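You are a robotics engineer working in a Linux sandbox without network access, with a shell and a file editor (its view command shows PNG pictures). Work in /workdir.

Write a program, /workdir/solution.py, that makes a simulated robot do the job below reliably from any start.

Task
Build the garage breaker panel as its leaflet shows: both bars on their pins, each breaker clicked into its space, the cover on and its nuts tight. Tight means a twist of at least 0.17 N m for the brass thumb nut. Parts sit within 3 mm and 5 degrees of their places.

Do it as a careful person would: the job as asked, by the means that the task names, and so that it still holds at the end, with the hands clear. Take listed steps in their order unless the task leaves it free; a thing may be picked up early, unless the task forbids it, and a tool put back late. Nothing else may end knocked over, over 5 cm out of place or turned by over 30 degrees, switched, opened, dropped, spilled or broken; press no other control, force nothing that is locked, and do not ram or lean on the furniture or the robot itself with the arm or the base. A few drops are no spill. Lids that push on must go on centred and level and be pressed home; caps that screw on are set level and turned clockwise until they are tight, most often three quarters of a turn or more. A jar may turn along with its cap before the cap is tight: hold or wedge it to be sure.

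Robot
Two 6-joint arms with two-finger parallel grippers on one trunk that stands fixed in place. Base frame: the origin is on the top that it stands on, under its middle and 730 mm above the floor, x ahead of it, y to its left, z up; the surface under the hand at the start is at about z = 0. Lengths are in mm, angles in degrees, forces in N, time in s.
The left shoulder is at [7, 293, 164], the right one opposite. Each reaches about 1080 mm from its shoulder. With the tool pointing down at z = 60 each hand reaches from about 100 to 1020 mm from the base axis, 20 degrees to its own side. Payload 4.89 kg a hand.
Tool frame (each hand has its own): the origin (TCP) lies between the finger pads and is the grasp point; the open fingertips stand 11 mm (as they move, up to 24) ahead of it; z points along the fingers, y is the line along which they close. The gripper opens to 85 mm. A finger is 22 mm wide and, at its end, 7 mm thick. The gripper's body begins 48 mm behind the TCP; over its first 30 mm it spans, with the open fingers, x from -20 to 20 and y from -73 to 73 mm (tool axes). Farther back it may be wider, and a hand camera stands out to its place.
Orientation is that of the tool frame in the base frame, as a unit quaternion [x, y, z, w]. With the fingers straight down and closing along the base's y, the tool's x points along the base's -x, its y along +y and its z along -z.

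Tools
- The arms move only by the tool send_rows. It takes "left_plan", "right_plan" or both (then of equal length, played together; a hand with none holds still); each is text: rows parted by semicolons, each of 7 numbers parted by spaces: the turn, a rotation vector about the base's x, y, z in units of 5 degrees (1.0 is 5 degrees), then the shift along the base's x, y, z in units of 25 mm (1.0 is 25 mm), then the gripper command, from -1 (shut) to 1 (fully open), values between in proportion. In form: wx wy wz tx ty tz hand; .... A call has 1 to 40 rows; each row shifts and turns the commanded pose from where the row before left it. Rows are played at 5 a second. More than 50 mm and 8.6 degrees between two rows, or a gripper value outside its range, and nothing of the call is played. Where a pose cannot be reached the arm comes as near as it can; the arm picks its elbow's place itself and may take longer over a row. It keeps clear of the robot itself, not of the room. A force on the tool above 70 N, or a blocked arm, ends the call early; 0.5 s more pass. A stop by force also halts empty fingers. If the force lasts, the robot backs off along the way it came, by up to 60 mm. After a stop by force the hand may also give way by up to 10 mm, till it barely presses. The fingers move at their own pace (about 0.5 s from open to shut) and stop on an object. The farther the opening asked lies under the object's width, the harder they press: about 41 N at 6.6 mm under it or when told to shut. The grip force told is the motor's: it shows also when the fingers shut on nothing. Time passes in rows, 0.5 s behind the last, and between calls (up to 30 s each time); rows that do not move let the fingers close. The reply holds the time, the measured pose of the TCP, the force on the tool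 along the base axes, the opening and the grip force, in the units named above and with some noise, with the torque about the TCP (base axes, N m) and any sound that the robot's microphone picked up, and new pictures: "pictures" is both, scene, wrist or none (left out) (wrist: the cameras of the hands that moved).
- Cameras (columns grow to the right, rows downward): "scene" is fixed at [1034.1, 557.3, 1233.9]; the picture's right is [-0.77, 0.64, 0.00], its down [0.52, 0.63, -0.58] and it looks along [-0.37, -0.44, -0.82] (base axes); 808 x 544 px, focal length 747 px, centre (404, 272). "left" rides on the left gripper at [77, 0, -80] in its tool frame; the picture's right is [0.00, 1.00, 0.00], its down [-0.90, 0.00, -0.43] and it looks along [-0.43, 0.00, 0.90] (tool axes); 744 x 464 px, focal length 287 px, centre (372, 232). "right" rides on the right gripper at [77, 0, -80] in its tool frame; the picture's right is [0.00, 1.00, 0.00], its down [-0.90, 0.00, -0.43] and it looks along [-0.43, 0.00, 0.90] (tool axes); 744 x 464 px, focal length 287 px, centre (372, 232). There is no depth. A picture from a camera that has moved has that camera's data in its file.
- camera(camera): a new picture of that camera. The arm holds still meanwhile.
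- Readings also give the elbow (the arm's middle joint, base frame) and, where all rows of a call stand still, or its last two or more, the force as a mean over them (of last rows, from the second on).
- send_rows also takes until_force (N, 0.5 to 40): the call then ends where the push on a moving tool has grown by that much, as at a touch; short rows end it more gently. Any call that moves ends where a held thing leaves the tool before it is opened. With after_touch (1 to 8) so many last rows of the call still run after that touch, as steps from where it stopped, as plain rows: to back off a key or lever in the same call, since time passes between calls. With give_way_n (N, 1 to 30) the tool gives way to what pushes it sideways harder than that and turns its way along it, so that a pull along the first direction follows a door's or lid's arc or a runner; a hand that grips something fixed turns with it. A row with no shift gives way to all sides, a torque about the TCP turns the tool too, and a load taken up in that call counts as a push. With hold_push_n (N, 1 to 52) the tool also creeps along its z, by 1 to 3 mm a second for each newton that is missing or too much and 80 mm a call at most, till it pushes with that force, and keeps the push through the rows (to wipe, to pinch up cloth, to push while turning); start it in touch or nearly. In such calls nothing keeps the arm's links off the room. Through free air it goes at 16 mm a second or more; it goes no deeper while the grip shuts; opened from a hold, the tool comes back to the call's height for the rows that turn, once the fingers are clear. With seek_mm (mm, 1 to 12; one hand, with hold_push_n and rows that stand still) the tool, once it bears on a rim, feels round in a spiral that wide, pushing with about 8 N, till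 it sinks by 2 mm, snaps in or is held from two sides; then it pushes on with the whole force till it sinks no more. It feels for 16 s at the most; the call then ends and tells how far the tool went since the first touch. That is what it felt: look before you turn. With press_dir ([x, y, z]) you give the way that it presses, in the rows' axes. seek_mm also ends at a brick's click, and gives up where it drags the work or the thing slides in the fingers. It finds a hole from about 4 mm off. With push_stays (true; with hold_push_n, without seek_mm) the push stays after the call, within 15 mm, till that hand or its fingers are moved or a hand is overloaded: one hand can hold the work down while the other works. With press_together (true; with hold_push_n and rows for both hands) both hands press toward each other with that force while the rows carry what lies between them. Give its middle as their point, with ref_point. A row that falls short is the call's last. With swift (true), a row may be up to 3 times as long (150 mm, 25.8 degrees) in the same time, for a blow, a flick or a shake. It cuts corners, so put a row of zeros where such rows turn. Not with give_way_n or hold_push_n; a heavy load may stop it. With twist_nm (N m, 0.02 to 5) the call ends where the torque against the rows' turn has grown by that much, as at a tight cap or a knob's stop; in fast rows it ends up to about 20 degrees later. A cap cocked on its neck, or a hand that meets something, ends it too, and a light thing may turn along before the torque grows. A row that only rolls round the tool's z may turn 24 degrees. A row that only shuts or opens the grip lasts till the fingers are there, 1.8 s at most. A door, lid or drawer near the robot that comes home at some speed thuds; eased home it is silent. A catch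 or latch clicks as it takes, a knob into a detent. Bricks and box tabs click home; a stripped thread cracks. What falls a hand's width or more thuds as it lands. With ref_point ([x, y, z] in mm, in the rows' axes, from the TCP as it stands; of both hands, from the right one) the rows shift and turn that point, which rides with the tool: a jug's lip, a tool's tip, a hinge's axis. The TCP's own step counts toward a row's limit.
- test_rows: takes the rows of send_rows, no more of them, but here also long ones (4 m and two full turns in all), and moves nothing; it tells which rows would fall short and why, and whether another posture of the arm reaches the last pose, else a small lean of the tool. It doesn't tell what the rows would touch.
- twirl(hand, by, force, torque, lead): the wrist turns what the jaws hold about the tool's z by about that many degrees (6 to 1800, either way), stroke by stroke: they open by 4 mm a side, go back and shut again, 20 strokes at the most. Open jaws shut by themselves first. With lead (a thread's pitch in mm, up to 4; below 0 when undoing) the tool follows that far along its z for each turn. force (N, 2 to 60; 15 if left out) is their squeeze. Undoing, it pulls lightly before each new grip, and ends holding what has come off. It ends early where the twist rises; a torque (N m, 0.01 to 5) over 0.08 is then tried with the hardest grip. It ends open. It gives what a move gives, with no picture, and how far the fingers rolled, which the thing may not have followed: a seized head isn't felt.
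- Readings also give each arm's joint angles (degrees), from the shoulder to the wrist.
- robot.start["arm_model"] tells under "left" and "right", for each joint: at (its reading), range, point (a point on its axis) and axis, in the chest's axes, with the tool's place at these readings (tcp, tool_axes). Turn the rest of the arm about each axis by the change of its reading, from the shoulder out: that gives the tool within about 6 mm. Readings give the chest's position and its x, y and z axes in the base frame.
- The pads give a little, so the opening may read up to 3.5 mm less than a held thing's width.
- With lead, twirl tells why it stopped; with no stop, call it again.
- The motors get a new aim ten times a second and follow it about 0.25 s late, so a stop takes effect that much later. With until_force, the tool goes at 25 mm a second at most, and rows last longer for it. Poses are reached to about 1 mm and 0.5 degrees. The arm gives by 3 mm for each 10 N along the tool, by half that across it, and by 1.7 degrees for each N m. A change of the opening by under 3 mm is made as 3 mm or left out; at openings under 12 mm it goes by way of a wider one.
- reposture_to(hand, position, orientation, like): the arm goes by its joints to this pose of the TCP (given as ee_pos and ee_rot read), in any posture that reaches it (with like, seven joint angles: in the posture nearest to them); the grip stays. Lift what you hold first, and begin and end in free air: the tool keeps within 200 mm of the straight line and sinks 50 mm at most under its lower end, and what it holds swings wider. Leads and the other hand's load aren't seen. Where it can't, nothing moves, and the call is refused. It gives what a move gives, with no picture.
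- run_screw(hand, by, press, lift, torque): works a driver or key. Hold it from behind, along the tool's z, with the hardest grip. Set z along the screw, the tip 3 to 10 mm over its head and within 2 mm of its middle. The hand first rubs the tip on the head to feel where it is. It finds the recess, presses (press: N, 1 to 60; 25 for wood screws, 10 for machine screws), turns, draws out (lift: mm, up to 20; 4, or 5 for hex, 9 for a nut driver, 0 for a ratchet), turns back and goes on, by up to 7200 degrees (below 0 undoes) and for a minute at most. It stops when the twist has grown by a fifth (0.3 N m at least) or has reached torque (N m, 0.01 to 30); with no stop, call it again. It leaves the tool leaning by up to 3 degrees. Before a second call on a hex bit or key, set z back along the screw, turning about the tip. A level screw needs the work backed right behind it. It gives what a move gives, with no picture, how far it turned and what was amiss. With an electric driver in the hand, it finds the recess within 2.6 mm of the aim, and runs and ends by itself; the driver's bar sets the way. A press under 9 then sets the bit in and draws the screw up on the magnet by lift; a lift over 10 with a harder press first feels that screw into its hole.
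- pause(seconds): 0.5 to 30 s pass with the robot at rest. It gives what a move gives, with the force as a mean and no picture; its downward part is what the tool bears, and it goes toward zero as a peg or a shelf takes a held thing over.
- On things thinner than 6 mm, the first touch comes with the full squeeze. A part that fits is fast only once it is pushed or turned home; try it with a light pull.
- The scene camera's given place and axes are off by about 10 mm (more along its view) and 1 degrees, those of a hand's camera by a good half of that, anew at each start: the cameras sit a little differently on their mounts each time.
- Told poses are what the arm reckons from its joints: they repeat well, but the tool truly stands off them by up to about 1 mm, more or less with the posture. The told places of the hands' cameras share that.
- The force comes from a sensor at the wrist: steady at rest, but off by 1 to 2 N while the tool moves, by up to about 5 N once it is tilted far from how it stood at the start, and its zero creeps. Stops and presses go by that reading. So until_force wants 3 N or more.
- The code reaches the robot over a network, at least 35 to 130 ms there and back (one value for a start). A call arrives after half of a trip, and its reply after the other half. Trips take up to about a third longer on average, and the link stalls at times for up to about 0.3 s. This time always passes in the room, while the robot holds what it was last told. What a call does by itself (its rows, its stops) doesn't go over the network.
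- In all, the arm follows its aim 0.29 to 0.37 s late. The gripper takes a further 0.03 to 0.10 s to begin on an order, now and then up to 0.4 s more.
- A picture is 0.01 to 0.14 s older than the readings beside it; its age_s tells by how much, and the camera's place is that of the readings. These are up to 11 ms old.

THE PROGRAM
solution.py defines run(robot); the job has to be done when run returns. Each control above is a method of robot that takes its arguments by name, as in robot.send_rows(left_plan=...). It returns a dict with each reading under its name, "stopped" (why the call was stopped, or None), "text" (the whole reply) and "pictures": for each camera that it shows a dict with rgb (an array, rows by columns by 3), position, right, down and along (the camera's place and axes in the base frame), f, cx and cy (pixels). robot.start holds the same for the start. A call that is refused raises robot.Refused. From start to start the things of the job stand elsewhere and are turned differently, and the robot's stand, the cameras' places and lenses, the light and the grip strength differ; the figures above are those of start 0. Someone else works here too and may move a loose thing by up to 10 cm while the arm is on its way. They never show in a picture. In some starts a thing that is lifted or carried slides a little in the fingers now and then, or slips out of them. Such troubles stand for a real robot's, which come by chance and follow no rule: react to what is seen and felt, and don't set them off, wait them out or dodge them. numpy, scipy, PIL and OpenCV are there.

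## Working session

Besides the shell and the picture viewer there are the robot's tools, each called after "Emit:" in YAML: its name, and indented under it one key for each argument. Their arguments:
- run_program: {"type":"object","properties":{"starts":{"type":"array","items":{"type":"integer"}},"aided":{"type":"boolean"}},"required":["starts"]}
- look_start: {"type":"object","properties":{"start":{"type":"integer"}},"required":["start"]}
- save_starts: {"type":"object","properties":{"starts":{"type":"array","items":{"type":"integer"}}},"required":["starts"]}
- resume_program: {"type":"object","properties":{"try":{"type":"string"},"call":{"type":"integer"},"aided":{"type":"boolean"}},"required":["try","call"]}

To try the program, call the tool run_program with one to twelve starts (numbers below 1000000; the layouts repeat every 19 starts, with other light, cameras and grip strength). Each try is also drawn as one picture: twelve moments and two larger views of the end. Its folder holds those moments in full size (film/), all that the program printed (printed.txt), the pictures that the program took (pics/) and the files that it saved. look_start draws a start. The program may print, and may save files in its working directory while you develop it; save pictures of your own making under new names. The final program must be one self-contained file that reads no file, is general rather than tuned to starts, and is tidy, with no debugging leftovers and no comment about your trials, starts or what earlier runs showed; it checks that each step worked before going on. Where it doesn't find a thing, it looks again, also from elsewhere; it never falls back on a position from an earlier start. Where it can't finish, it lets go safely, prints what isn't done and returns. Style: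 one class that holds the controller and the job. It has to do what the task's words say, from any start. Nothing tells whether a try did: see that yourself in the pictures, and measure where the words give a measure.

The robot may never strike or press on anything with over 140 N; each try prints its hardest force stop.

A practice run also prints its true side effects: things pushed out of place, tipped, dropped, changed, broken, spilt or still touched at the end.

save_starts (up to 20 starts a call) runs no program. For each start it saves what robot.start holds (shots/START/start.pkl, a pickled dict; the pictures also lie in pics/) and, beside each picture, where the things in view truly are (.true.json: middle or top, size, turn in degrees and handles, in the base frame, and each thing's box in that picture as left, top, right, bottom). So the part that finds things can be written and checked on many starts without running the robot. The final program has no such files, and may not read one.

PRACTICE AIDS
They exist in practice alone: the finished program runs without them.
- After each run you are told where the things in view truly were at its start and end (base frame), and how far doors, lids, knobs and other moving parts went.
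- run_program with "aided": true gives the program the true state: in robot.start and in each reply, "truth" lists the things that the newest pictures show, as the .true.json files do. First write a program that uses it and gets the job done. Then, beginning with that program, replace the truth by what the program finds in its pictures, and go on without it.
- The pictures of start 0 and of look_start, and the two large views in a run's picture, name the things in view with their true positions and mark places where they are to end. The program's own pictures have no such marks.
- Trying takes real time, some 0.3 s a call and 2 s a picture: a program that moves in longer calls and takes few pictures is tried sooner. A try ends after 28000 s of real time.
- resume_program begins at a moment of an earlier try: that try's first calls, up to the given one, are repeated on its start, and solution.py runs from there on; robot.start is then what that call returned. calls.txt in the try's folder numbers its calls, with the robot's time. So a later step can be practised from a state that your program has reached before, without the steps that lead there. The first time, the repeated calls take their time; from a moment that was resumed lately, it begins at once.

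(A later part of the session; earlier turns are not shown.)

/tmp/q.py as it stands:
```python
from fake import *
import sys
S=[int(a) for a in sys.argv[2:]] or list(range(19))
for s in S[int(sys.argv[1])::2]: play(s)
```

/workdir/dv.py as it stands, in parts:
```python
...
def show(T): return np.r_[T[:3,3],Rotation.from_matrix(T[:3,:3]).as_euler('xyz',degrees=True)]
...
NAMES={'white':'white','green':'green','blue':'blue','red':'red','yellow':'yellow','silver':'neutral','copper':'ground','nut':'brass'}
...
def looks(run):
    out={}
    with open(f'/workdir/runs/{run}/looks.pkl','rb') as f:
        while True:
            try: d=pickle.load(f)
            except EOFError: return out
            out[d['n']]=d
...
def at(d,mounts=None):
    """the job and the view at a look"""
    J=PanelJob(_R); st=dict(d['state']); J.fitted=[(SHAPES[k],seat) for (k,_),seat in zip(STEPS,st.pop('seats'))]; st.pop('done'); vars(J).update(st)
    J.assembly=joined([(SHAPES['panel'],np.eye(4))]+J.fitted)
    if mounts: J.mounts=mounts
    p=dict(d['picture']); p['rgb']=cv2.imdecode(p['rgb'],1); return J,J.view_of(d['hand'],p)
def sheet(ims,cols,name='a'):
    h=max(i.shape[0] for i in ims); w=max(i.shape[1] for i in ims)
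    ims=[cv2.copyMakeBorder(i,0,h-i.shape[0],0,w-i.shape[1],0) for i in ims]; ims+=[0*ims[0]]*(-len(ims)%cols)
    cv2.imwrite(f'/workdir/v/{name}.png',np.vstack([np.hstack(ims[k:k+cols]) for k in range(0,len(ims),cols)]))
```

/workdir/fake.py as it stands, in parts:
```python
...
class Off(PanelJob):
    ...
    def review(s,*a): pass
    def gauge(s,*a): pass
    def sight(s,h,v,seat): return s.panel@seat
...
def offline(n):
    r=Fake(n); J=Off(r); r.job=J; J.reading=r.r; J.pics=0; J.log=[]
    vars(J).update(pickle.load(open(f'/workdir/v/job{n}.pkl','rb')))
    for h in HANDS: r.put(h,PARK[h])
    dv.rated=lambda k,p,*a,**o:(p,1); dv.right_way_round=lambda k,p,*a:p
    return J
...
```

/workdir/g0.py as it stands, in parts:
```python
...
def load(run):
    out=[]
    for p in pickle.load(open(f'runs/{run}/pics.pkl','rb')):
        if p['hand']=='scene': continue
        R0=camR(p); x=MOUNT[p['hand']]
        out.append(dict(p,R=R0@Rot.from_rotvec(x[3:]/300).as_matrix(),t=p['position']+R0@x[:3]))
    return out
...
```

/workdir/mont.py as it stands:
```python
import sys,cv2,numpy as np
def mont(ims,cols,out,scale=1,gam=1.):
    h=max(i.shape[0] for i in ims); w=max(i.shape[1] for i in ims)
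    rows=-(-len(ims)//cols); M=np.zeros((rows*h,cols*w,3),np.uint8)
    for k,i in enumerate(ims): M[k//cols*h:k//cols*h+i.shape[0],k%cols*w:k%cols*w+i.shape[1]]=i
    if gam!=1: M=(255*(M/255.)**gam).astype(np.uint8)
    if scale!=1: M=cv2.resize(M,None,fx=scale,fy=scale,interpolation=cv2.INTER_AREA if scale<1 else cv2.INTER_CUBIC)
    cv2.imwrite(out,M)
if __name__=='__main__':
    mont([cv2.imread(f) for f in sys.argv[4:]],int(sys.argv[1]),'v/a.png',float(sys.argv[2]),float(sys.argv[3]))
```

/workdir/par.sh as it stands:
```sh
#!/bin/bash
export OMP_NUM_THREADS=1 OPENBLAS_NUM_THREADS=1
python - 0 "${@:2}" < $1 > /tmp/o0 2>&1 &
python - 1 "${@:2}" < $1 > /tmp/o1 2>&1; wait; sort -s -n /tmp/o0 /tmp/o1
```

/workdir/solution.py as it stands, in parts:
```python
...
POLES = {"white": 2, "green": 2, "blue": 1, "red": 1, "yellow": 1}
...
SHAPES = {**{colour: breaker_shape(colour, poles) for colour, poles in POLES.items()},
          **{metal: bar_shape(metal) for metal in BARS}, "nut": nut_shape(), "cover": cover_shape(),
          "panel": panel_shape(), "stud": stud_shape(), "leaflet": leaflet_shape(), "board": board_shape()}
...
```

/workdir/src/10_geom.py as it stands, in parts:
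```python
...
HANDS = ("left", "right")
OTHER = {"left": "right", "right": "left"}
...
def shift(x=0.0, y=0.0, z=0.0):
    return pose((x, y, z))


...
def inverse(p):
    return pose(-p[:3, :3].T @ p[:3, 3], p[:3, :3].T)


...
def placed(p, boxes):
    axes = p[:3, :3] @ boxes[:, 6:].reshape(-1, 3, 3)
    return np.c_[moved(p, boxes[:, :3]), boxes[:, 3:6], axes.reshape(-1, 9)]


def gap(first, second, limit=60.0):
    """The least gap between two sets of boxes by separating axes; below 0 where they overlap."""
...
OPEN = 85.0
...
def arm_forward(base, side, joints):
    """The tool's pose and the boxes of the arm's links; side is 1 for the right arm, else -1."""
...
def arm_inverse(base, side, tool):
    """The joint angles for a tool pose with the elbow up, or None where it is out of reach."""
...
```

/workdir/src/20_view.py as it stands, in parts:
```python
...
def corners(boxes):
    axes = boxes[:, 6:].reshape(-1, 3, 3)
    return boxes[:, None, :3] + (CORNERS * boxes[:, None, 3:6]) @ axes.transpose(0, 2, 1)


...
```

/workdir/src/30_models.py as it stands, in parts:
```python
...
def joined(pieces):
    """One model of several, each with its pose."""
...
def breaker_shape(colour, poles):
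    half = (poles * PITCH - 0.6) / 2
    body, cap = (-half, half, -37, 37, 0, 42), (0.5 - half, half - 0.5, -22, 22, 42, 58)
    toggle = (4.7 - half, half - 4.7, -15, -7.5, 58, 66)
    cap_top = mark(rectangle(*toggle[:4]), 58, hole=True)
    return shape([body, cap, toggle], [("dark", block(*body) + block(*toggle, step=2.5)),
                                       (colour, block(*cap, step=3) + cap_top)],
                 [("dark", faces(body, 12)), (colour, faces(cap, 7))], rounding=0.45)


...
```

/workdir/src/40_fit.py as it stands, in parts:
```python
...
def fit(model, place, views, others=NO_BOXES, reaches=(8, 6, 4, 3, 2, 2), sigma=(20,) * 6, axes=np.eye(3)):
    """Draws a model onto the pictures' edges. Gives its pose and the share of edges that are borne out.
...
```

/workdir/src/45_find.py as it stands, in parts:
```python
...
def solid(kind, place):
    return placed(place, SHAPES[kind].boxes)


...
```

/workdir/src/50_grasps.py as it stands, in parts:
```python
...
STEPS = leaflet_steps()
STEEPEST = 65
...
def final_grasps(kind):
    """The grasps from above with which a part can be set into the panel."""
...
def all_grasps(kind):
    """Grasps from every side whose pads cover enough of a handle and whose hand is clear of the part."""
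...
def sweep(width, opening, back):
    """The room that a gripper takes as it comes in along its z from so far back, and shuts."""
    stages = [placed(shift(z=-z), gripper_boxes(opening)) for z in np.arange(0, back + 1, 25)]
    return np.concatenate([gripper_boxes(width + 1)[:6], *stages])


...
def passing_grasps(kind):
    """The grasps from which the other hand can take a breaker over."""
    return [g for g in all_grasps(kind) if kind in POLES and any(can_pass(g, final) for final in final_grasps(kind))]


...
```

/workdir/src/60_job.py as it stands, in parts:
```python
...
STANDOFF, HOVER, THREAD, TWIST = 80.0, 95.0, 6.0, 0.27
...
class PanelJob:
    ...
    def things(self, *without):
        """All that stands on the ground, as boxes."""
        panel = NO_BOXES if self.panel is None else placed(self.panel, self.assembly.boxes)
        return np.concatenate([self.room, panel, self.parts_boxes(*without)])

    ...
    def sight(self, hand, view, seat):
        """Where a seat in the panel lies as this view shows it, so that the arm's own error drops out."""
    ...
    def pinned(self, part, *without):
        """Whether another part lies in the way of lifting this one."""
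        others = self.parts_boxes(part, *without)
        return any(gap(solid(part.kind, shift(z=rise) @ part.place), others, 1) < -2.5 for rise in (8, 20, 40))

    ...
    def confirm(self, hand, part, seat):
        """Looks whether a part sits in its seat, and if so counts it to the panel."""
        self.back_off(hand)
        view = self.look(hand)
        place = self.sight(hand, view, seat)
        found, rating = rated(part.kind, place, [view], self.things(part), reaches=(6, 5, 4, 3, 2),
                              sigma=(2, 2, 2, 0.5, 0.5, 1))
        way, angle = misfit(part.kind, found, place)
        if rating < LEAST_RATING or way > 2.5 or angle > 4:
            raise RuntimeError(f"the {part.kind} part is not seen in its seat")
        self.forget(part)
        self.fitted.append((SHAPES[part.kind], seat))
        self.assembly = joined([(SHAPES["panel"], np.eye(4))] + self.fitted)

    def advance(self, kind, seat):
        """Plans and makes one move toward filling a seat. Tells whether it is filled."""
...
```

```bash
cd /workdir && sed -i 's/or way > 2.5 or angle > 4/or way > 3 or angle > 4/' src/60_job.py && cp detect_test.txt /tmp/p.py && time ./par.sh /tmp/p.py | cut -c1-260
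```

```text
0 28 17 maxerr 1.6 cov 0.65 |0.65; whi 0.65 |0.01; gre 0.54; blu 0.44 |0.01; red 0.51 |0.00; yel 0.54 |0.00; sil 0.40 |0.03; cop 0.31 |0.04; nut 0.42 |0.02 [0, 0, 0, 0, 0, 0]
1 31 17 maxerr 1.4 cov 0.62 |0.62; whi 0.58 |0.01; gre 0.51; blu 0.54 |0.00; red 0.54 |0.00; yel 0.43 |0.00; sil 0.36 |0.03; cop 0.30 |0.04; nut 0.28 |0.05 [0, 0, 0, 0, 0, 0.5]
2 35 17 maxerr 1.3 cov 0.58 |0.58; whi 0.55 |0.06; gre 0.48; blu 0.45 |0.00; red 0.42; yel 0.35 |0.00; sil 0.32 |0.09; cop 0.24 |0.03; nut 0.04 |0.02; INSPECT; nut 0.36 |0.05 [0, 0, 0, 0, 0, 0.5]
3 30 17 maxerr 1.3 cov 0.67 |0.67; whi 0.63 |0.09; gre 0.58; blu 0.61; red 0.54; yel 0.51 |0.00; sil 0.43 |0.08; cop 0.34 |0.05; nut 0.46 |0.06 [0, 0, 0, 0, 0, 0]
4 31 17 maxerr 1.1 cov 0.66 |0.66; whi 0.59 |0.03; gre 0.52; blu 0.41 |0.02; red 0.55; yel 0.47; sil 0.35 |0.11; cop 0.33 |0.04; nut 0.44 |0.04 [0, 0, 0, 0, 0, 0]
5 33 17 maxerr 1.6 cov 0.66 |0.66; whi 0.60 |0.01; gre 0.45; blu 0.45 |0.00; red 0.41; yel 0.41 |0.00; sil 0.34 |0.06; cop 0.25 |0.01; nut 0.11 |0.01; INSPECT; nut 0.19 |0.07 [0, 0, 0, 0, 0, 0.5]
6 27 17 maxerr 1.1 cov 0.69 |0.69; whi 0.64 |0.01; gre 0.62; blu 0.59; red 0.54; yel 0.45 |0.00; sil 0.43 |0.13; cop 0.32 |0.01; nut 0.43 |0.02 [0, 0, 0, 0, 0, 2]
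7 31 17 maxerr 0.9 cov 0.57 |0.57; whi 0.57 |0.07; gre 0.55; blu 0.43; red 0.44 |0.00; yel 0.42; sil 0.32 |0.02; cop 0.32 |0.01; nut 0.13 |0.00; INSPECT; nut 0.30 |0.03; INSPECT; nut 0.45 |0.06 [0, 0, 0, 0, 1, 0.5]
8 29 17 maxerr 0.9 cov 0.59 |0.59; whi 0.42 |0.00; gre 0.50; blu 0.53; red 0.43 |0.00; yel 0.42 |0.00; sil 0.41 |0.05; cop 0.30 |0.01; nut 0.32 |0.01 [0, 0, 0, 0, 0, 0.5]
9 31 17 maxerr 1.7 cov 0.61 |0.61; whi 0.33 |0.04; gre 0.48; blu 0.45; red 0.31; yel 0.37; sil 0.25 |0.10; cop 0.19 |0.01; nut 0.42 |0.01; INSPECT; cop 0.25 |0.23 [0, 0, 0, 0, 0, 0]
10 28 17 maxerr 0.9 cov 0.52 |0.52; whi 0.43 |0.08; gre 0.48 |0.00; blu 0.53; red 0.50; yel 0.49; sil 0.28 |0.09; cop 0.27 |0.02; nut 0.39 |0.02 [0, 0, 0, 0, 0, 0]
11 30 17 maxerr 1.8 cov 0.67 |0.67; whi 0.62 |0.02; gre 0.60; blu 0.57; red 0.54; yel 0.61 |0.00; sil 0.46 |0.07; cop 0.41 |0.02; nut 0.24 |0.07 [0, 0, 0, 0, 0, 1]
12 28 17 maxerr 3.1 cov 0.68 |0.68; whi 0.69 |0.02; gre 0.60; blu 0.61; red 0.57; yel 0.59; sil 0.43 |0.05; cop 0.32 |0.07; nut 0.15 |0.04; INSPECT; nut 0.16 |0.06 [0, 0, 0, 0, 0, 1]
13 27 17 maxerr 1.5 cov 0.55 |0.55; whi 0.63 |0.01; gre 0.62; blu 0.58; red 0.54; yel 0.56 |0.00; sil 0.37 |0.05; cop 0.35 |0.04; nut 0.45 |0.11 [0, 0, 0, 0, 0, 0]
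14 30 17 maxerr 1.1 cov 0.69 |0.69; whi 0.62 |0.02; gre 0.56; blu 0.60; red 0.48; yel 0.52; sil 0.43 |0.06; cop 0.34 |0.04; nut 0.49 |0.05 [0, 0, 0, 0, 0, 0]
15 31 17 maxerr 1.4 cov 0.66 |0.66; whi 0.49 |0.03; gre 0.46; blu 0.52; red 0.43; yel 0.39 |0.00; sil 0.39 |0.07; cop 0.31 |0.03; nut 0.23 |0.01 [0, 0, 0, 0, 0, 1]
16 28 17 maxerr 1.5 cov 0.62 |0.62; whi 0.62 |0.05; gre 0.52; blu 0.49 |0.04; red 0.56; yel 0.51; sil 0.53 |0.21; cop 0.33 |0.01; nut 0.43 |0.04 [0, 0, 0, 0, 0, 0]
17 28 17 maxerr 1.4 cov 0.68 |0.68; whi 0.62 |0.01; gre 0.56; blu 0.53; red 0.51; yel 0.54; sil 0.29 |0.11; cop 0.33 |0.07; nut 0.45 |0.09 [0, 0, 0, 0, 0, 0]
18 32 17 maxerr 1.7 cov 0.55 |0.55; whi 0.51 |0.01; gre 0.52; blu 0.50; red 0.38; yel 0.44; sil 0.32 |0.04; cop 0.28 |0.04; nut 0.17 |0.05; INSPECT; nut 0.29 |0.27 [0, 0, 0, 2, 0, 1]
real	5m0.152s
user	9m24.499s
sys	0m6.009s
```

```bash
cd /workdir && cat > /tmp/t.py <<'E'
from dv import *
for r in (0,13):
    L=looks(f'011_start{r}'); out=[]
    for n,d in L.items():
        if d['stack']=='confirm>look':
            J,v=at(d); kind,seat=STEPS[len(J.fitted)]; part=SimpleNamespace(kind=kind,place=J.panel@seat); J.loose.append(part)
            place=J.sight(d['hand'],v,seat)
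            T,q=fit(SHAPES[kind],place,[v],J.things(part),reaches=(6, 5, 4, 3, 2),sigma=(2, 2, 2, 0.5, 0.5, 1))
            tr=[t for t in d['truth'] if t['name'].startswith(NAMES.get(kind,'panel c'))]; tr=min(tr,key=lambda t:np.linalg.norm(t['centre']-place[:3,3]))
            print(r,d['hand'][0],kind,(inverse(place)@T)[:3,3].round(1),(inverse(J.panel)@v.camera)[:3,3].round()-seat[:3,3].round(),tr['foot_top_z'])
E
python - < /tmp/t.py
```

```text
0 r silver [ 0.3 -0.5  1.1] [-78.   0. 186.] [42.0, 55.0]
0 r copper [ 0.1 -0.1 -0.5] [-78.   0. 187.] [42.0, 55.0]
0 l white [-0.4 -0.2  1.7] [-78.  -2. 225.] [22.0, 88.0]
0 r blue [ 1.5 -0.   1. ] [ 78.  -2. 225.] [22.0, 88.0]
0 l red [-0.2  0.   0.9] [-81.  -1. 224.] [22.0, 88.0]
0 l blue [-0.4  0.1  0.8] [-78.  -2. 225.] [22.0, 88.0]
0 l yellow [-0.8  0.1  0.8] [-79.  -2. 224.] [22.0, 88.0]
0 l green [-1.   0.2  0.9] [-75.   1. 228.] [22.0, 88.0]
0 l red [-0.9  0.2  1.1] [-78.  -2. 225.] [22.0, 88.0]
0 l blue [-1.   0.   1.2] [-76.  -2. 226.] [22.0, 88.0]
0 l red [-1.   0.   1.1] [-80.  -2. 224.] [22.0, 88.0]
0 r blue [-1.2 -0.   1.1] [-76.   1. 224.] [22.0, 88.0]
0 l cover [-0.6 -0.2 -0.8] [ 83.  45. 185.] [65.0, 85.0]
0 l nut [-0.4 -0.4  0.8] [ 44. -70. 187.] [12.0, 26.0]
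0 l nut [ 1.1 -0.3  0.6] [ 71. -42. 185.] [66.0, 80.0]
0 l nut [ 0.3 -0.4  0.8] [ 66. -51. 188.] [12.0, 26.0]
0 l nut [0.9 0.5 0.5] [ 80. -16. 187.] [66.0, 80.0]
13 r silver [ 0.1 -0.3  0.3] [-83.   2. 197.] [42.0, 55.0]
13 r copper [ 0.9 -0.1 -1.5] [-82.   2. 196.] [42.0, 55.0]
13 r white [-0.2  0.5  1.5] [-81.   2. 235.] [22.0, 88.0]
13 r blue [-0.1  0.2  1.1] [-78.   4. 236.] [22.0, 88.0]
13 l red [-0.1 -0.   1.2] [-65.  -3. 220.] [22.0, 88.0]
13 r blue [1.  0.1 1.3] [ 84.  -4. 236.] [22.0, 88.0]
13 l yellow [-1.  -0.   1.1] [-70.  -2. 216.] [22.0, 88.0]
```

```bash
cd /workdir && sed -i 's/rounding=0.45/rounding=0.35/' src/30_models.py && sed -i 's/    def gauge(s,\*a): pass/    def gauge(s,*a): pass/' fake.py && cp plan_test.txt /tmp/q.py && time ./par.sh /tmp/q.py | cut -c1-700
```

```text
0 OK 24s rows 2207 calls 257 pics 64 sil:r t0 c1 0s; cop:r t0 c1 0s; whi:rH t0 c1 3s; blu:r t0 c1 0s; red:rH t0 c1 2s; blu:rH t0 c1 2s; yel:rH t0 c1 2s; gre:rH t0 c1 2s; red:rH t0 c1 0s; blu:rH t15 c2 0s; red:rH t0 c2 0s; blu:rA t15 c3 1s; blu:r t0 c1 0s; cov:l t0 c1 0s; nut:l t0 c1 0s; nut:l t0 c1 0s; nut:l t0 c1 0s; nut:l t0 c1 0s {}
1 FAIL no red part can be taken 19s rows 1433 calls 160 pics 41 sil:r t0 c1 0s; cop:rA t0 c6 1s; cop:r t0 c1 0s; whi:rH t16 c5 3s; blu:r t0 c1 0s; red:rH t0 c1 3s; blu:rH t0 c1 2s; yel:rH t2 c3 2s; gre:r t0 c1 0s; red:rH t0 c4 1s; blu:rH t0 c1 0s {}
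2 OK 33s rows 2409 calls 278 pics 70 sil:r t0 c4 0s; cop:r t0 c1 0s; whi:rH t0 c1 0s; blu:rH t0 c1 1s; red:r t0 c1 0s; blu:rH t0 c2 0s; yel:rH t15 c1 0s; gre:rH t1 c1 0s; red:rH t0 c1 0s; blu:rH t0 c2 0s; red:rH t0 c2 0s; blu:rH t0 c1 0s; cov:l t0 c1 0s; nut:r t0 c1 2s; nut:r t0 c4 2s; nut:rA t15 c3 9s; nut:r t0 c1 0s; nut:lA t16 c4 7s; nut:l t0 c4 1s {}
3 OK 12s rows 2175 calls 257 pics 64 sil:rA t0 c3 1s; sil:r t0 c2 0s; cop:r t0 c1 0s; whi:r t0 c1 0s; blu:rH t0 c1 0s; red:rH t0 c1 0s; blu:rH t0 c1 0s; yel:rH t3 c2 0s; gre:r t0 c1 0s; red:rH t0 c1 0s; blu:rH t0 c1 0s; red:rH t4 c2 0s; blu:rH t13 c2 0s; cov:l t0 c1 0s; nut:r t0 c1 0s; nut:l t0 c1 0s; nut:l t0 c1 0s; nut:l t0 c1 0s {}
4 FAIL no red part can be taken 26s rows 1764 calls 188 pics 51 sil:r t0 c1 0s; cop:r t0 c1 0s; whi:rH t30 c6 1s; blu:r t0 c1 0s; red:lH t0 c2 1s; blu:rH t0 c1 1s; yel:rH t2 c3 0s; gre:r t0 c1 0s; red:rA t0 c3 2s; red:rH t15 c3 1s; blu:rH t15 c3 1s; red>blu:rA t15 c6 2s; red>blu:rA t30 c6 7s {}
5 OK 14s rows 2286 calls 266 pics 69 sil:r t0 c1 0s; cop:r t0 c1 0s; whi:rH t0 c1 0s; blu:r t0 c1 0s; red:rH t0 c1 0s; blu:rH t0 c1 0s; yel:rH t26 c3 0s; gre:r t0 c1 0s; red:rH t0 c1 0s; blu:lH t0 c2 0s; red:rA t16 c4 1s; red:rH t0 c1 0s; blu:rH t19 c4 0s; cov:l t0 c1 0s; nut:l t0 c1 0s; nut:l t0 c1 0s; nut:l t0 c1 0s; nut:lA t9 c3 0s; nut:l t0 c1 0s {('links', 'back_off'): -3.8}
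6 FAIL loop 30s rows 4029 calls 419 pics 127 sil:l t0 c1 0s; cop:l t0 c1 0s; whi:lH t5 c2 0s; blu:lH t0 c1 0s; red:l t0 c1 0s; blu:lH t0 c1 0s; yel:lA t3 c3 1s; yel:lH t0 c1 0s; gre:lH t0 c1 0s; red:rH t0 c1 0s; blu:lH t0 c1 0s; red:lH t15 c3 0s; blu:lH t0 c2 0s; cov:r t0 c1 0s; nut:l t0 c1 0s; nut:r t0 c1 0s; nut:rA t15 c2 1s; nut:r t0 c1 0s; nut:rA t0 c12 1s; nut:rA t0 c12 1s; nut:rA t0 c12 1s; nut:rA t0 c12 1s; nut:rA t0 c12 1s; nut:rA t0 c12 0s; nut:rA t0 c12 1s; nut:rA t0 c12 1s; nut:rA t0 c12 1s; nut:rA t0 c12 1s; nut:rA t0 c12 1s; nut:rA t0 c12 1s {}
7 FAIL no nut part can be taken 17s rows 2223 calls 259 pics 70 sil:r t0 c1 0s; cop:r t0 c1 0s; whi:r t0 c1 0s; blu:rH t0 c1 0s; red:r t0 c1 0s; blu:rH t0 c1 0s; yel:rA t15 c3 1s; yel:r t0 c1 0s; gre:rH t0 c1 2s; red:rH t0 c1 0s; blu:lH t0 c2 0s; red:rH t13 c2 0s; blu:rA t18 c4 1s; blu:rH t0 c1 0s; cov:l t0 c1 0s; nut:l t0 c1 0s; nut:l t0 c1 0s; nut:rA t34 c3 1s; nut:r t0 c1 0s {('links', 'back_off'): -2.2}
8 FAIL no nut part can be taken 22s rows 2142 calls 245 pics 61 sil:r t0 c1 0s; cop:r t0 c1 0s; whi:rH t0 c1 0s; blu:rH t0 c1 1s; red:r t0 c1 0s; blu:rH t0 c2 1s; yel:rH t3 c2 0s; gre:r t0 c1 0s; red:rH t0 c1 0s; blu:rH t14 c2 1s; red:rH t2 c3 0s; blu:rH t24 c4 0s; cov:l t0 c1 0s; nut:r t0 c1 1s; nut:l t0 c1 1s; nut:rA t9 c3 3s; nut:r t0 c1 1s {('hand', 'lift'): -0.6}
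9 OK 13s rows 2164 calls 261 pics 65 sil:r t0 c1 0s; cop:r t0 c1 0s; whi:rH t4 c2 0s; blu:rH t0 c1 0s; red:r t0 c2 0s; blu:rH t2 c1 0s; yel:rH t0 c2 0s; gre:lH t17 c5 1s; red:rH t0 c2 0s; blu:rH t3 c2 0s; red:rA t15 c4 1s; red:rH t0 c1 0s; blu:rH t0 c3 0s; cov:l t0 c1 0s; nut:l t0 c1 0s; nut:l t0 c1 0s; nut:l t0 c1 0s; nut:l t0 c1 0s {}
10 OK 20s rows 2618 calls 313 pics 81 sil:r t0 c1 0s; cop:r t0 c1 0s; whi:rH t0 c1 0s; blu:rH t0 c1 1s; red:rH t0 c1 0s; blu:rH t0 c1 1s; yel>blu:rA t0 c1 2s; yel:rA t17 c4 1s; yel:rH t15 c4 0s; gre:rH t0 c1 0s; red:rH t0 c1 0s; blu:rH t0 c1 1s; red:rH t15 c2 0s; blu:rA t11 c4 1s; blu:rH t0 c1 0s; cov:l t0 c1 0s; nut:l t0 c1 0s; nut:r t0 c1 0s; nut:r t0 c2 0s; nut:lA t15 c3 1s; nut:r t0 c4 1s {}
11 FAIL loop 31s rows 3574 calls 423 pics 127 sil:r t0 c1 0s; cop:r t0 c1 0s; whi:rH t0 c1 0s; blu:r t0 c1 0s; red:rH t14 c3 1s; blu:rH t0 c1 0s; yel:rH t0 c1 0s; gre:rH t0 c1 0s; red:rH t0 c1 1s; blu:rH t0 c2 0s; red:rA t20 c4 1s; red:rH t0 c1 0s; blu:rH t18 c2 0s; cov:l t0 c1 0s; nut:r t0 c1 1s; nut:l t0 c1 1s; nut:lA t15 c3 3s; nut:r t0 c1 0s; nut:rA t15 c8 1s; nut:rA t15 c8 1s; nut:lA t15 c8 1s; nut:lA t15 c8 1s; nut:lA t15 c8 1s; nut:lA t15 c8 1s; nut:lA t15 c8 1s; nut:lA t15 c8 1s; nut:lA t15 c8 1s; nut:lA t15 c8 1s; nut:lA t15 c8 1s; nut:lA t15 c8 1s {}
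12 FAIL no nut part can be taken 23s rows 2482 calls 279 pics 72 sil:r t0 c1 0s; cop:r t0 c1 0s; whi:rH t0 c1 0s; blu:r t0 c1 0s; red:rH t0 c1 1s; blu:rH t0 c1 0s; yel:rH t0 c1 0s; gre:rH t13 c2 0s; red:rH t0 c1 1s; blu:rH t4 c2 0s; red:rH t53 c5 1s; blu:rA t17 c4 1s; blu:rH t0 c1 0s; cov:l t0 c1 0s; nut:r t0 c1 1s; nut:lA t15 c3 3s; nut:l t0 c1 1s; nut:lA t30 c4 3s; nut:l t0 c1 0s {('links', 'back_off'): -8.1}
13 OK 11s rows 1957 calls 236 pics 58 sil:r t0 c1 0s; cop:r t0 c1 0s; whi:r t0 c1 0s; blu:r t0 c1 0s; red:rH t0 c1 0s; blu:r t0 c1 0s; yel:rH t4 c2 0s; gre:rH t0 c1 0s; red:rH t0 c1 0s; blu:lH t0 c1 0s; red:rH t5 c2 0s; blu:rH t3 c2 0s; cov:l t0 c1 0s; nut:r t0 c1 0s; nut:l t0 c1 0s; nut:r t0 c1 0s; nut:l t0 c1 0s {('hand', 'lift'): 2.8}
14 FAIL no red part can be taken 17s rows 1767 calls 196 pics 52 sil:r t0 c1 0s; cop:rA t0 c3 1s; cop:r t0 c2 0s; whi:rH t0 c3 0s; blu:rH t0 c1 1s; red:rH t0 c1 1s; blu:rH t0 c1 1s; yel:rA t18 c4 1s; yel:rH t0 c1 0s; gre:r t0 c1 0s; red:rA t6 c3 2s; red:rH t0 c1 0s; blu:rH t0 c1 0s {}
15 OK 15s rows 2327 calls 272 pics 69 sil:r t0 c1 0s; cop:r t0 c1 0s; whi:rH t0 c1 0s; blu:r t0 c1 0s; red:rH t0 c1 1s; blu:rH t17 c2 1s; yel:rH t20 c3 0s; gre:r t0 c1 0s; red:rH t2 c2 1s; blu:rH t14 c3 0s; red:rH t15 c3 0s; blu:lH t0 c4 0s; cov:l t0 c1 0s; nut:r t0 c1 0s; nut:l t0 c1 0s; nut:l t0 c1 0s; nut:lA t15 c8 1s; nut:rA t45 c8 1s; nut:l t0 c1 0s {}
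16 OK 10s rows 1978 calls 246 pics 59 sil:r t0 c1 0s; cop:r t0 c4 0s; whi:r t0 c1 0s; blu:r t0 c1 0s; red:rH t0 c1 0s; blu:rH t0 c1 0s; yel:rH t0 c1 0s; gre:rH t0 c1 0s; red:rH t0 c1 0s; blu:rH t0 c1 0s; red:rH t15 c3 0s; blu:rH t14 c2 0s; cov:l t0 c1 0s; nut:r t0 c1 0s; nut:l t0 c1 0s; nut:r t0 c1 0s; nut:l t0 c1 0s {}
17 OK 13s rows 2306 calls 265 pics 65 sil:rA t0 c6 0s; sil:r t0 c1 0s; cop:r t0 c1 0s; whi:rH t0 c1 0s; blu:r t0 c1 0s; red:rH t0 c1 0s; blu:rH t0 c1 0s; yel:rH t0 c1 0s; gre:rH t4 c2 0s; red:rH t16 c1 0s; blu:rH t0 c1 0s; red:rH t0 c2 0s; blu:rH t0 c1 0s; cov:l t0 c1 0s; nut:r t0 c1 0s; nut:l t0 c1 0s; nut:l t0 c1 0s; nut:l t0 c1 0s {}
18 FAIL loop 28s rows 3135 calls 380 pics 117 sil:r t0 c1 0s; cop:r t0 c2 0s; whi:rH t0 c1 0s; blu:r t0 c1 0s; red:r t0 c1 0s; blu:lH t0 c1 0s; yel:rH t0 c2 0s; gre:rH t0 c1 0s; red:rH t15 c3 1s; blu:rH t0 c1 0s; red:rA t13 c3 1s; red:r t0 c1 0s; blu:rH t30 c6 0s; cov:l t0 c1 0s; nut:r t0 c1 0s; nut:l t0 c1 0s; nut:lA t15 c8 1s; nut:lA t15 c8 1s; nut:lA t15 c8 1s; nut:lA t15 c8 1s; nut:lA t15 c8 1s; nut:lA t15 c8 1s; nut:lA t15 c8 1s; nut:lA t15 c8 1s; nut:lA t15 c8 1s; nut:lA t15 c8 1s; nut:lA t15 c8 1s; nut:lA t15 c8 1s {}
real	3m52.938s
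user	6m14.810s
sys	0m0.383s
```

```bash
cd /workdir && cat >> fake.py <<'E'
COL={'white':(230,230,230),'green':(60,160,60),'blue':(200,100,40),'red':(40,40,220),'yellow':(40,210,230),'silver':(170,170,170),'copper':(40,90,180),'nut':(30,150,190),'cover':(200,200,200)}
def topview(J,extra=None,k=.55):
    im=np.full((int(900*k),int(1300*k),3),255,np.uint8); px=lambda P:np.c_[(650-P[:,1])*k,(1000-P[:,0])*k].astype(np.int32)
    def boxes(B,c,fill=True):
        for C in corners(B):
            h=cv2.convexHull(px(C))
            if fill: cv2.fillConvexPoly(im,h,c)
            cv2.polylines(im,[h],True,(0,0,0) if fill else c,1)
    boxes(J.ground[1:],(190,220,240)); boxes(J.room,(200,200,255),False); boxes(J.room[:1],(255,0,0),False); boxes(placed(J.panel,J.assembly.boxes[:4]),(120,120,120))
    for p in J.loose:
        B=solid(p.kind,p.place)
        if p.kind in POLES: boxes(B[:1],(70,70,70)); boxes(B[1:],COL[p.kind])
        else: boxes(B,COL[p.kind])
    if extra is not None: boxes(extra,(255,0,255),False)
    return im
def upto(n):
    J=offline(n)
    try:
        for kind,seat in STEPS:
            for _ in range(5):
                if J.advance(kind,seat): break
            else: raise RuntimeError('loop')
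    except RuntimeError as e: pass
    pickle.dump(({k:getattr(J,k) for k in ('board','panel','bare_wood','ground','room','loose')},[s for _,s in J.fitted]),open(f'/workdir/v/fail{n}.pkl','wb'))
    return J
def failed(n):
    J=offline(n); d,seats=pickle.load(open(f'/workdir/v/fail{n}.pkl','rb')); vars(J).update(d)
    J.fitted=[(SHAPES[k],seat) for (k,_),seat in zip(STEPS,seats)]; J.assembly=joined([(SHAPES['panel'],np.eye(4))]+J.fitted); return J
E
cat > /tmp/p.py <<'E'
from fake import *
import sys
for n in (1,4,14,7,8,12)[int(sys.argv[1])::2]: upto(n)
E
./par.sh /tmp/p.py; cat > /tmp/t.py <<'E'
from fake import *
ims=[]
for n in (1,4,14,7,8,12):
    J=failed(n); im=topview(J); cv2.putText(im,str(n),(10,30),0,1,(0,0,0),2); ims.append(im); kind=STEPS[len(J.fitted)][0]
    print(n,[(show(p.place).round(),J.pinned(p)) for p in J.loose if p.kind==kind])
sheet(ims,2)
E
python - < /tmp/t.py
```

```text
1 [(array([ 727., -452.,   21.,  117.,   77.,   91.]), False)]
4 [(array([ 740., -355.,    9.,    1.,  -73.,   -5.]), False)]
14 [(array([ 626., -441.,   13.,  -23.,  -75.,  -91.]), False)]
7 [(array([709., 164.,  11.,  90.,   0., 118.]), False)]
8 [(array([738., 176.,   0.,   0.,  -0.,  -0.]), False)]
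12 [(array([706., 122.,   7.,  60.,  -0., 104.]), False)]
```

View /workdir/v/a.png

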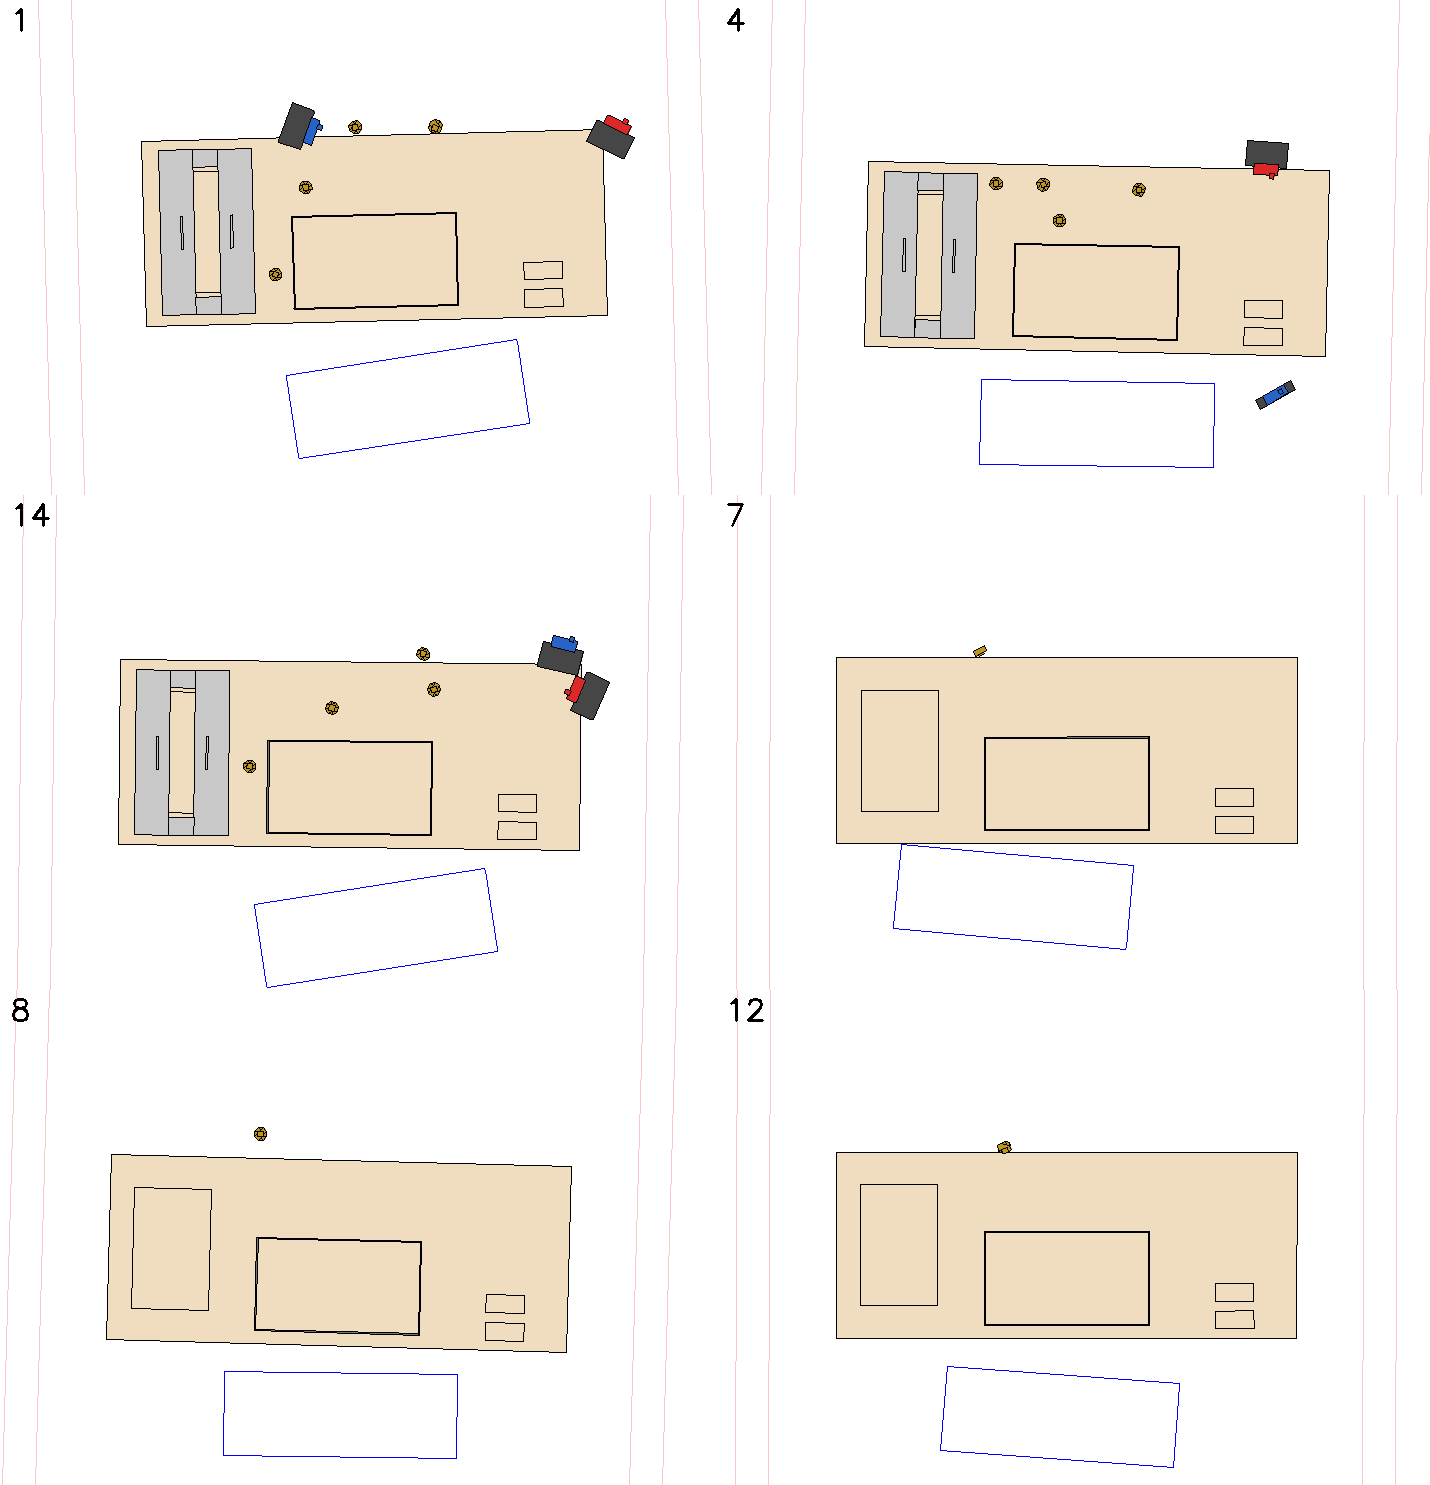

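```bash
cd /workdir && cat >> fake.py <<'E'
import collections
def why_reach(J,hand,tool,ob):
    q=arm_inverse(*J.arms[hand],tool)
    if q is None: return 'ik'
    links,gr=arm_forward(*J.arms[hand],q)[1],placed(tool,sweep(OPEN,OPEN,0))
    g=gap(links,ob[:1],7)
    if g<=6: return 'leaf%d'%(g//10*10)
    if gap(links,ob,7)<=6: return 'links'
    if gap(gr,links[:3],16)<=15: return 'self'
    if gap(np.r_[links,gr],J.parked[OTHER[hand]],26)<=25: return 'parked'
    return None
def why(J,part,grasps):
    C=collections.Counter(); things=J.things(part)
    for g in grasps:
        tool=part.place@g.tool; tilt=np.degrees(np.arccos(np.clip(-tool[2,2],-1,1)))
        if tilt>STEEPEST: continue
        B=placed(tool,sweep(g.width,g.width+6,STANDOFF))
        if gap(B,J.ground,2)<=1.4: C['ground']+=1; continue
        if gap(B,things,8)<=1.4: C['room' if gap(B,J.room,8)<=1.4 else 'things']+=1; continue
        C[(g.width,int(tilt//15*15))+tuple(next(filter(None,(why_reach(J,h,t,things) for t in (tool, tool @ shift(z=-STANDOFF), shift(z=HOVER) @ tool))),'OK') for h in HANDS)]+=1
    return dict(C)
E
cat > /tmp/t.py <<'E'
from fake import *
for n in (1,4,14,7,8,12):
    J=failed(n); kind=STEPS[len(J.fitted)][0]; p=[p for p in J.loose if p.kind==kind][0]
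    print(n,'all',why(J,p,all_grasps(kind)+final_grasps(kind)))
    if kind in POLES: print('   passing',why(J,p,passing_grasps(kind)))
E
python - < /tmp/t.py
```

```text
1 all {'ground': 511, (74, 45, 'ik', 'leaf-30'): 6, (74, 45, 'ik', 'leaf-20'): 1, (74, 30, 'ik', 'leaf-10'): 14, (74, 15, 'ik', 'leaf0'): 20, (74, 15, 'ik', 'leaf-10'): 2, (74, 0, 'ik', 'leaf-10'): 28, (74, 0, 'ik', 'leaf0'): 14, 'room': 146, (74, 0, 'ik', 'leaf-20'): 3, (74, 0, 'ik', 'ik'): 11, (44, 0, 'ik', 'leaf-10'): 8, (58, 60, 'ik', 'leaf-60'): 9, (58, 45, 'ik', 'leaf-40'): 11, (58, 30, 'ik', 'leaf-20'): 14, (58, 30, 'ik', 'leaf-30'): 2, (58, 15, 'ik', 'leaf-20'): 18, (58, 0, 'ik', 'leaf-20'): 22, (58, 0, 'ik', 'leaf-10'): 18}
   passing {'ground': 177, (74, 45, 'ik', 'leaf-30'): 6, (74, 45, 'ik', 'leaf-20'): 1, (74, 30, 'ik', 'leaf-10'): 14, (74, 15, 'ik', 'leaf0'): 20, (74, 0, 'ik', 'leaf-10'): 26, (74, 0, 'ik', 'leaf0'): 14, 'room': 65, (74, 0, 'ik', 'leaf-20'): 3, (74, 0, 'ik', 'ik'): 11, (58, 0, 'ik', 'leaf-10'): 3, (58, 0, 'ik', 'leaf-20'): 8}
4 all {'ground': 482, (74, 45, 'leaf-100', 'ik'): 11, (74, 45, 'leaf-90', 'ik'): 3, (74, 45, 'ik', 'ik'): 7, (74, 45, 'leaf-110', 'ik'): 1, (74, 30, 'ik', 'ik'): 28, (74, 30, 'leaf-90', 'ik'): 7, (74, 30, 'leaf-100', 'ik'): 3, (74, 15, 'ik', 'leaf-10'): 41, (74, 15, 'ik', 'ik'): 41, (74, 0, 'ik', 'leaf-10'): 49, (74, 0, 'ik', 'ik'): 49, (74, 30, 'ik', 'leaf-10'): 21, (74, 45, 'ik', 'leaf-10'): 17, (74, 60, 'ik', 'ik'): 13, (74, 60, 'ik', 'leaf-10'): 2, (44, 45, 'leaf-90', 'ik'): 5, (44, 30, 'leaf-80', 'leaf-10'): 3, (44, 30, 'leaf-80', 'ik'): 3, (44, 30, 'leaf-70', 'leaf-10'): 1, (44, 30, 'leaf-70', 'ik'): 1, (44, 15, 'ik', 'leaf-10'): 5, (44, 15, 'ik', 'ik'): 5, (44, 0, 'ik', 'leaf-10'): 7, (44, 0, 'ik', 'ik'): 7, (44, 30, 'ik', 'leaf-10'): 4, (44, 30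, 'ik', 'ik'): 4, (58, 60, 'ik', 'links'): 1, (58, 45, 'ik', 'leaf0'): 2, (58, 30, 'ik', 'leaf0'): 4, (58, 15, 'ik', 'leaf-10'): 38, (58, 15, 'ik', 'leaf-20'): 14, (58, 30, 'ik', 'leaf-30'): 8, (58, 45, 'ik', 'leaf-40'): 6, (58, 60, 'leaf-40', 'leaf-50'): 1}
   passing {(74, 0, 'ik', 'leaf-10'): 22, (74, 0, 'ik', 'ik'): 22, (74, 15, 'ik', 'leaf-10'): 23, (74, 15, 'ik', 'ik'): 23, 'ground': 119, (74, 30, 'ik', 'leaf-10'): 19, (74, 30, 'ik', 'ik'): 19, (74, 45, 'ik', 'leaf-10'): 12, (74, 45, 'ik', 'ik'): 3, (74, 60, 'ik', 'ik'): 12, (58, 15, 'ik', 'leaf-10'): 18}
14 all {'ground': 489, 'things': 57, (74, 45, 'ik', 'leaf-20'): 6, (74, 30, 'ik', 'leaf-20'): 14, (74, 30, 'ik', 'leaf-10'): 3, (74, 15, 'ik', 'leaf-10'): 24, (74, 15, 'ik', 'leaf0'): 1, 'room': 166, (74, 0, 'ik', 'links'): 14, (74, 0, 'ik', 'leaf0'): 4, (74, 15, 'ik', 'links'): 24, (58, 45, 'ik', 'leaf0'): 2, (58, 30, 'ik', 'links'): 2, (58, 15, 'ik', 'links'): 26, (58, 15, 'ik', 'ik'): 20}
   passing {'ground': 139, (74, 0, 'ik', 'links'): 14, 'room': 95, (74, 15, 'ik', 'links'): 22, (58, 15, 'ik', 'links'): 11, (58, 15, 'ik', 'ik'): 11}
7 all {'ground': 492, (24.5, 60, 'leaf-90', 'ik'): 2, (24.5, 45, 'leaf-60', 'ik'): 4, (24.5, 15, 'leaf-10', 'ik'): 4, (24.5, 15, 'leaf-20', 'ik'): 2}
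8 all {'ground': 430, (24.5, 60, 'ik', 'leaf-50'): 1, 'things': 1, (24.5, 60, 'leaf-30', 'ik'): 2, (24.5, 60, 'leaf-30', 'leaf-10'): 1, (24.5, 60, 'leaf-30', 'leaf0'): 1, (24.5, 60, 'leaf-60', 'OK'): 1, (24.5, 60, 'leaf-80', 'OK'): 1, (24.5, 60, 'ik', 'leaf0'): 1, (24.5, 60, 'ik', 'ik'): 1, (24.5, 45, 'ik', 'ik'): 7, (24.5, 45, 'leaf-40', 'leaf0'): 4, (24.5, 45, 'leaf-60', 'leaf0'): 4, (24.5, 45, 'leaf-60', 'leaf-10'): 4, (24.5, 45, 'leaf-60', 'ik'): 2, (24.5, 30, 'ik', 'ik'): 12, (24.5, 45, 'ik', 'leaf-20'): 2, (24.5, 45, 'leaf-10', 'leaf-20'): 4, (24.5, 45, 'leaf-10', 'ik'): 2, (24.5, 45, 'leaf-10', 'leaf-10'): 2, (24.5, 45, 'leaf-20', 'leaf-10'): 2, (24.5, 30, 'leaf-10', 'leaf-20'): 18, (24.5, 30, 'leaf0', 'leaf-10'): 20, (24.5, 30, 'leaf-10', 'leaf-10'): 2, (24.5, 30, 'leaf-30', 'leaf-10'): 4, (24.5, 30, 'leaf-40', 'leaf-10'): 8, (24.5, 30, 'leaf-50', 'leaf-20'): 8, (24.5, 30, 'leaf-50', 'ik'): 4, (24.5, 15, 'leaf-40', 'ik'): 8, (24.5, 15, 'ik', 'ik'): 8, (24.5, 30, 'leaf0', 'ik'): 20, (24.5, 15, 'leaf-30', 'ik'): 8, (24.5, 30, 'leaf-20', 'leaf-20'): 2, (24.5, 30, 'leaf-20', 'leaf-10'): 6, (24.5, 30, 'leaf-40', 'ik'): 4, (24.5, 15, 'leaf-10', 'leaf-30'): 60, (24.5, 15, 'leaf-20', 'leaf-30'): 22, (24.5, 15, 'leaf-30', 'leaf-30'): 14, (24.5, 15, 'leaf-30', 'leaf-40'): 8, (24.5, 0, 'leaf-30', 'ik'): 24, (24.5, 0, 'ik', 'ik'): 12, (24.5, 15, 'leaf-10', 'ik'): 54, (24.5, 15, 'leaf-10', 'leaf-20'): 6, (24.5, 15, 'leaf-40', 'leaf-40'): 4, (24.5, 0, 'leaf-20', 'leaf-50'): 315, (24.5, 0, 'ik', 'leaf-50'): 30, (24.5, 0, 'leaf-20', 'ik'): 111, (24.5, 0, 'leaf-20', 'leaf-70'): 12, (24.5, 15, 'leaf-10', 'leaf-50'): 10, (24.5, 15, 'ik', 'leaf-40'): 6, (24.5, 15, 'leaf-10', 'leaf-40'): 6, (24.5, 15, 'leaf-20', 'leaf-50'): 2, (24.5, 15, 'leaf-20', 'ik'): 16, (24.5, 15, 'leaf-10', 'leaf-80'):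 8, (24.5, 30, 'leaf-20', 'leaf-50'): 8, (24.5, 30, 'ik', 'leaf-30'): 4, (24.5, 30, 'leaf-10', 'leaf-30'): 4, (24.5, 30, 'leaf-20', 'ik'): 4, (24.5, 30, 'leaf-10', 'ik'): 8, (24.5, 30, 'leaf-10', 'leaf-90'): 2, (24.5, 45, 'leaf-10', 'leaf-50'): 2, (24.5, 45, 'ik', 'leaf-30'): 2, (24.5, 45, 'leaf0', 'ik'): 2, (24.5, 45, 'links', 'ik'): 4, (24.5, 45, 'leaf0', 'leaf-110'): 1, (24.5, 60, 'leaf-10', 'leaf-70'): 1, (24.5, 60, 'ik', 'leaf-60'): 1}
12 all {'ground': 984, (24.5, 45, 'ik', 'ik'): 4, (24.5, 30, 'leaf-20', 'ik'): 6, (24.5, 30, 'leaf-30', 'ik'): 4, (24.5, 15, 'leaf-30', 'ik'): 4, (24.5, 15, 'leaf-30', 'leaf-30'): 4, (24.5, 0, 'leaf-10', 'ik'): 1, (24.5, 0, 'leaf-10', 'leaf-10'): 1}
```

```bash
cd /workdir && ls runs/009_start1 runs/010_start16; tail -n 12 runs/009_start1/printed.txt | cut -c1-400; echo; tail -n 8 runs/009_start3/printed.txt | cut -c1-400; echo; tail -n 8 runs/010_start16/printed.txt | cut -c1-400; cat > /tmp/t.py <<'E'
import pickle,numpy as np
s=pickle.load(open('shots/0/start.pkl','rb'))
for h in ('right',):
    for k,v in s['arm_model'][h].items(): print(k,np.round(v,2).tolist() if not isinstance(v,str) else v)
E
python - < /tmp/t.py; grep -h -i -o '"name": "[^"]*"' shots/*/pics/*scene.true.json | sort | uniq -c | sort -rn | head -40
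```

```text
runs/009_start1:
calls.txt
film
film.png
pics
pics.pkl
printed.txt
solution.py

runs/010_start16:
calls.txt
film
film.png
pics
pics.pkl
printed.txt
solution.py
no ik
 r [ 814.5 -152.9  130.8] err [ -3.73 -11.9   24.45] [ 0.23 -0.71 -0.02] F [-0.1, 0.3, 1.4] [-0.02, -0.08, -0.01] w 85.3 0.0 63.4 ['the right upper arm leant on something, up to 95 N', 'hardest press of base, trunk or arm so far: 91 N', 'stops so far: 1', 'stopped in row 17 (right hand): the arm was blocked (upper arm on something outside); the commanded pose is now the measured one']

 l [759.3  43.8 129.9] err [ 0.07  8.8  13.55] [ 0.34 -0.48 -0.03] F [0.3, -0.3, -0.5] [0.07, 0.08, -0.02] w 85.1 0.1 67.4 ['the left upper arm leant on something, up to 70 N', 'hardest press of base, trunk or arm so far: 70 N', 'stops so far: 1', 'stopped in row 18 (left hand): the arm was blocked (upper arm on something outside); the commanded pose is now the measured one']

 l [648.8 288.9 312. ] err [-1.2 -1.1  2. ] [-0.06  0.05 -0.22] F [-1.3, 0.2, -0.6] [0.02, -0.08, 0.02] w 85.2 0.0 10.9 ['the left upper arm leant on something, up to 57 N', 'hardest press of base, trunk or arm so far: 57 N']
at [-21.87, 4.47, 0.0, 84.91, 89.38, 89.98, -21.87]
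range [[-170.0, 170.0], [-95.0, 112.0], [0.0, 0.0], [2.0, 164.0], [-66.0, 273.0], [-170.0, 170.0], [-175.0, 175.0]]
point [[60.0, -420.0, 0.0], [111.4, -291.9, 0.0], [111.4, -291.9, 0.0], [93.3, -425.8, 423.7], [457.1, -571.9, 428.0], [504.4, -454.0, 428.0], [597.2, -491.2, 328.0]]
axis [[0.0, 0.0, 1.0], [0.37, 0.93, 0.0], [0.0, 0.0, 0.0], [0.37, 0.93, 0.0], [-0.37, -0.93, 0.0], [-0.93, 0.37, 0.0], [0.0, 0.0, -1.0]]
     76 "name": "blue breaker"
     57 "name": "red breaker"
     38 "name": "brass thumb nut"
     19 "name": "yellow breaker"
     19 "name": "white double breaker"
     19 "name": "panel cover"
     19 "name": "neutral bar"
     19 "name": "ground bar"
     19 "name": "green double breaker"
     19 "name": "garage breaker panel"Traceback (most recent call last):
  File "<stdin>", line 4, in <module>
    return _wrapfunc(a, 'round', decimals=decimals, out=out)
    return _wrapit(obj, method, *args, **kwds)
    result = getattr(arr, method)(*args, **kwds)
numpy._core._exceptions._UFuncOutputCastingError: Cannot cast ufunc 'multiply' output from dtype('float64') to dtype('bool') with casting rule 'same_kind'
```

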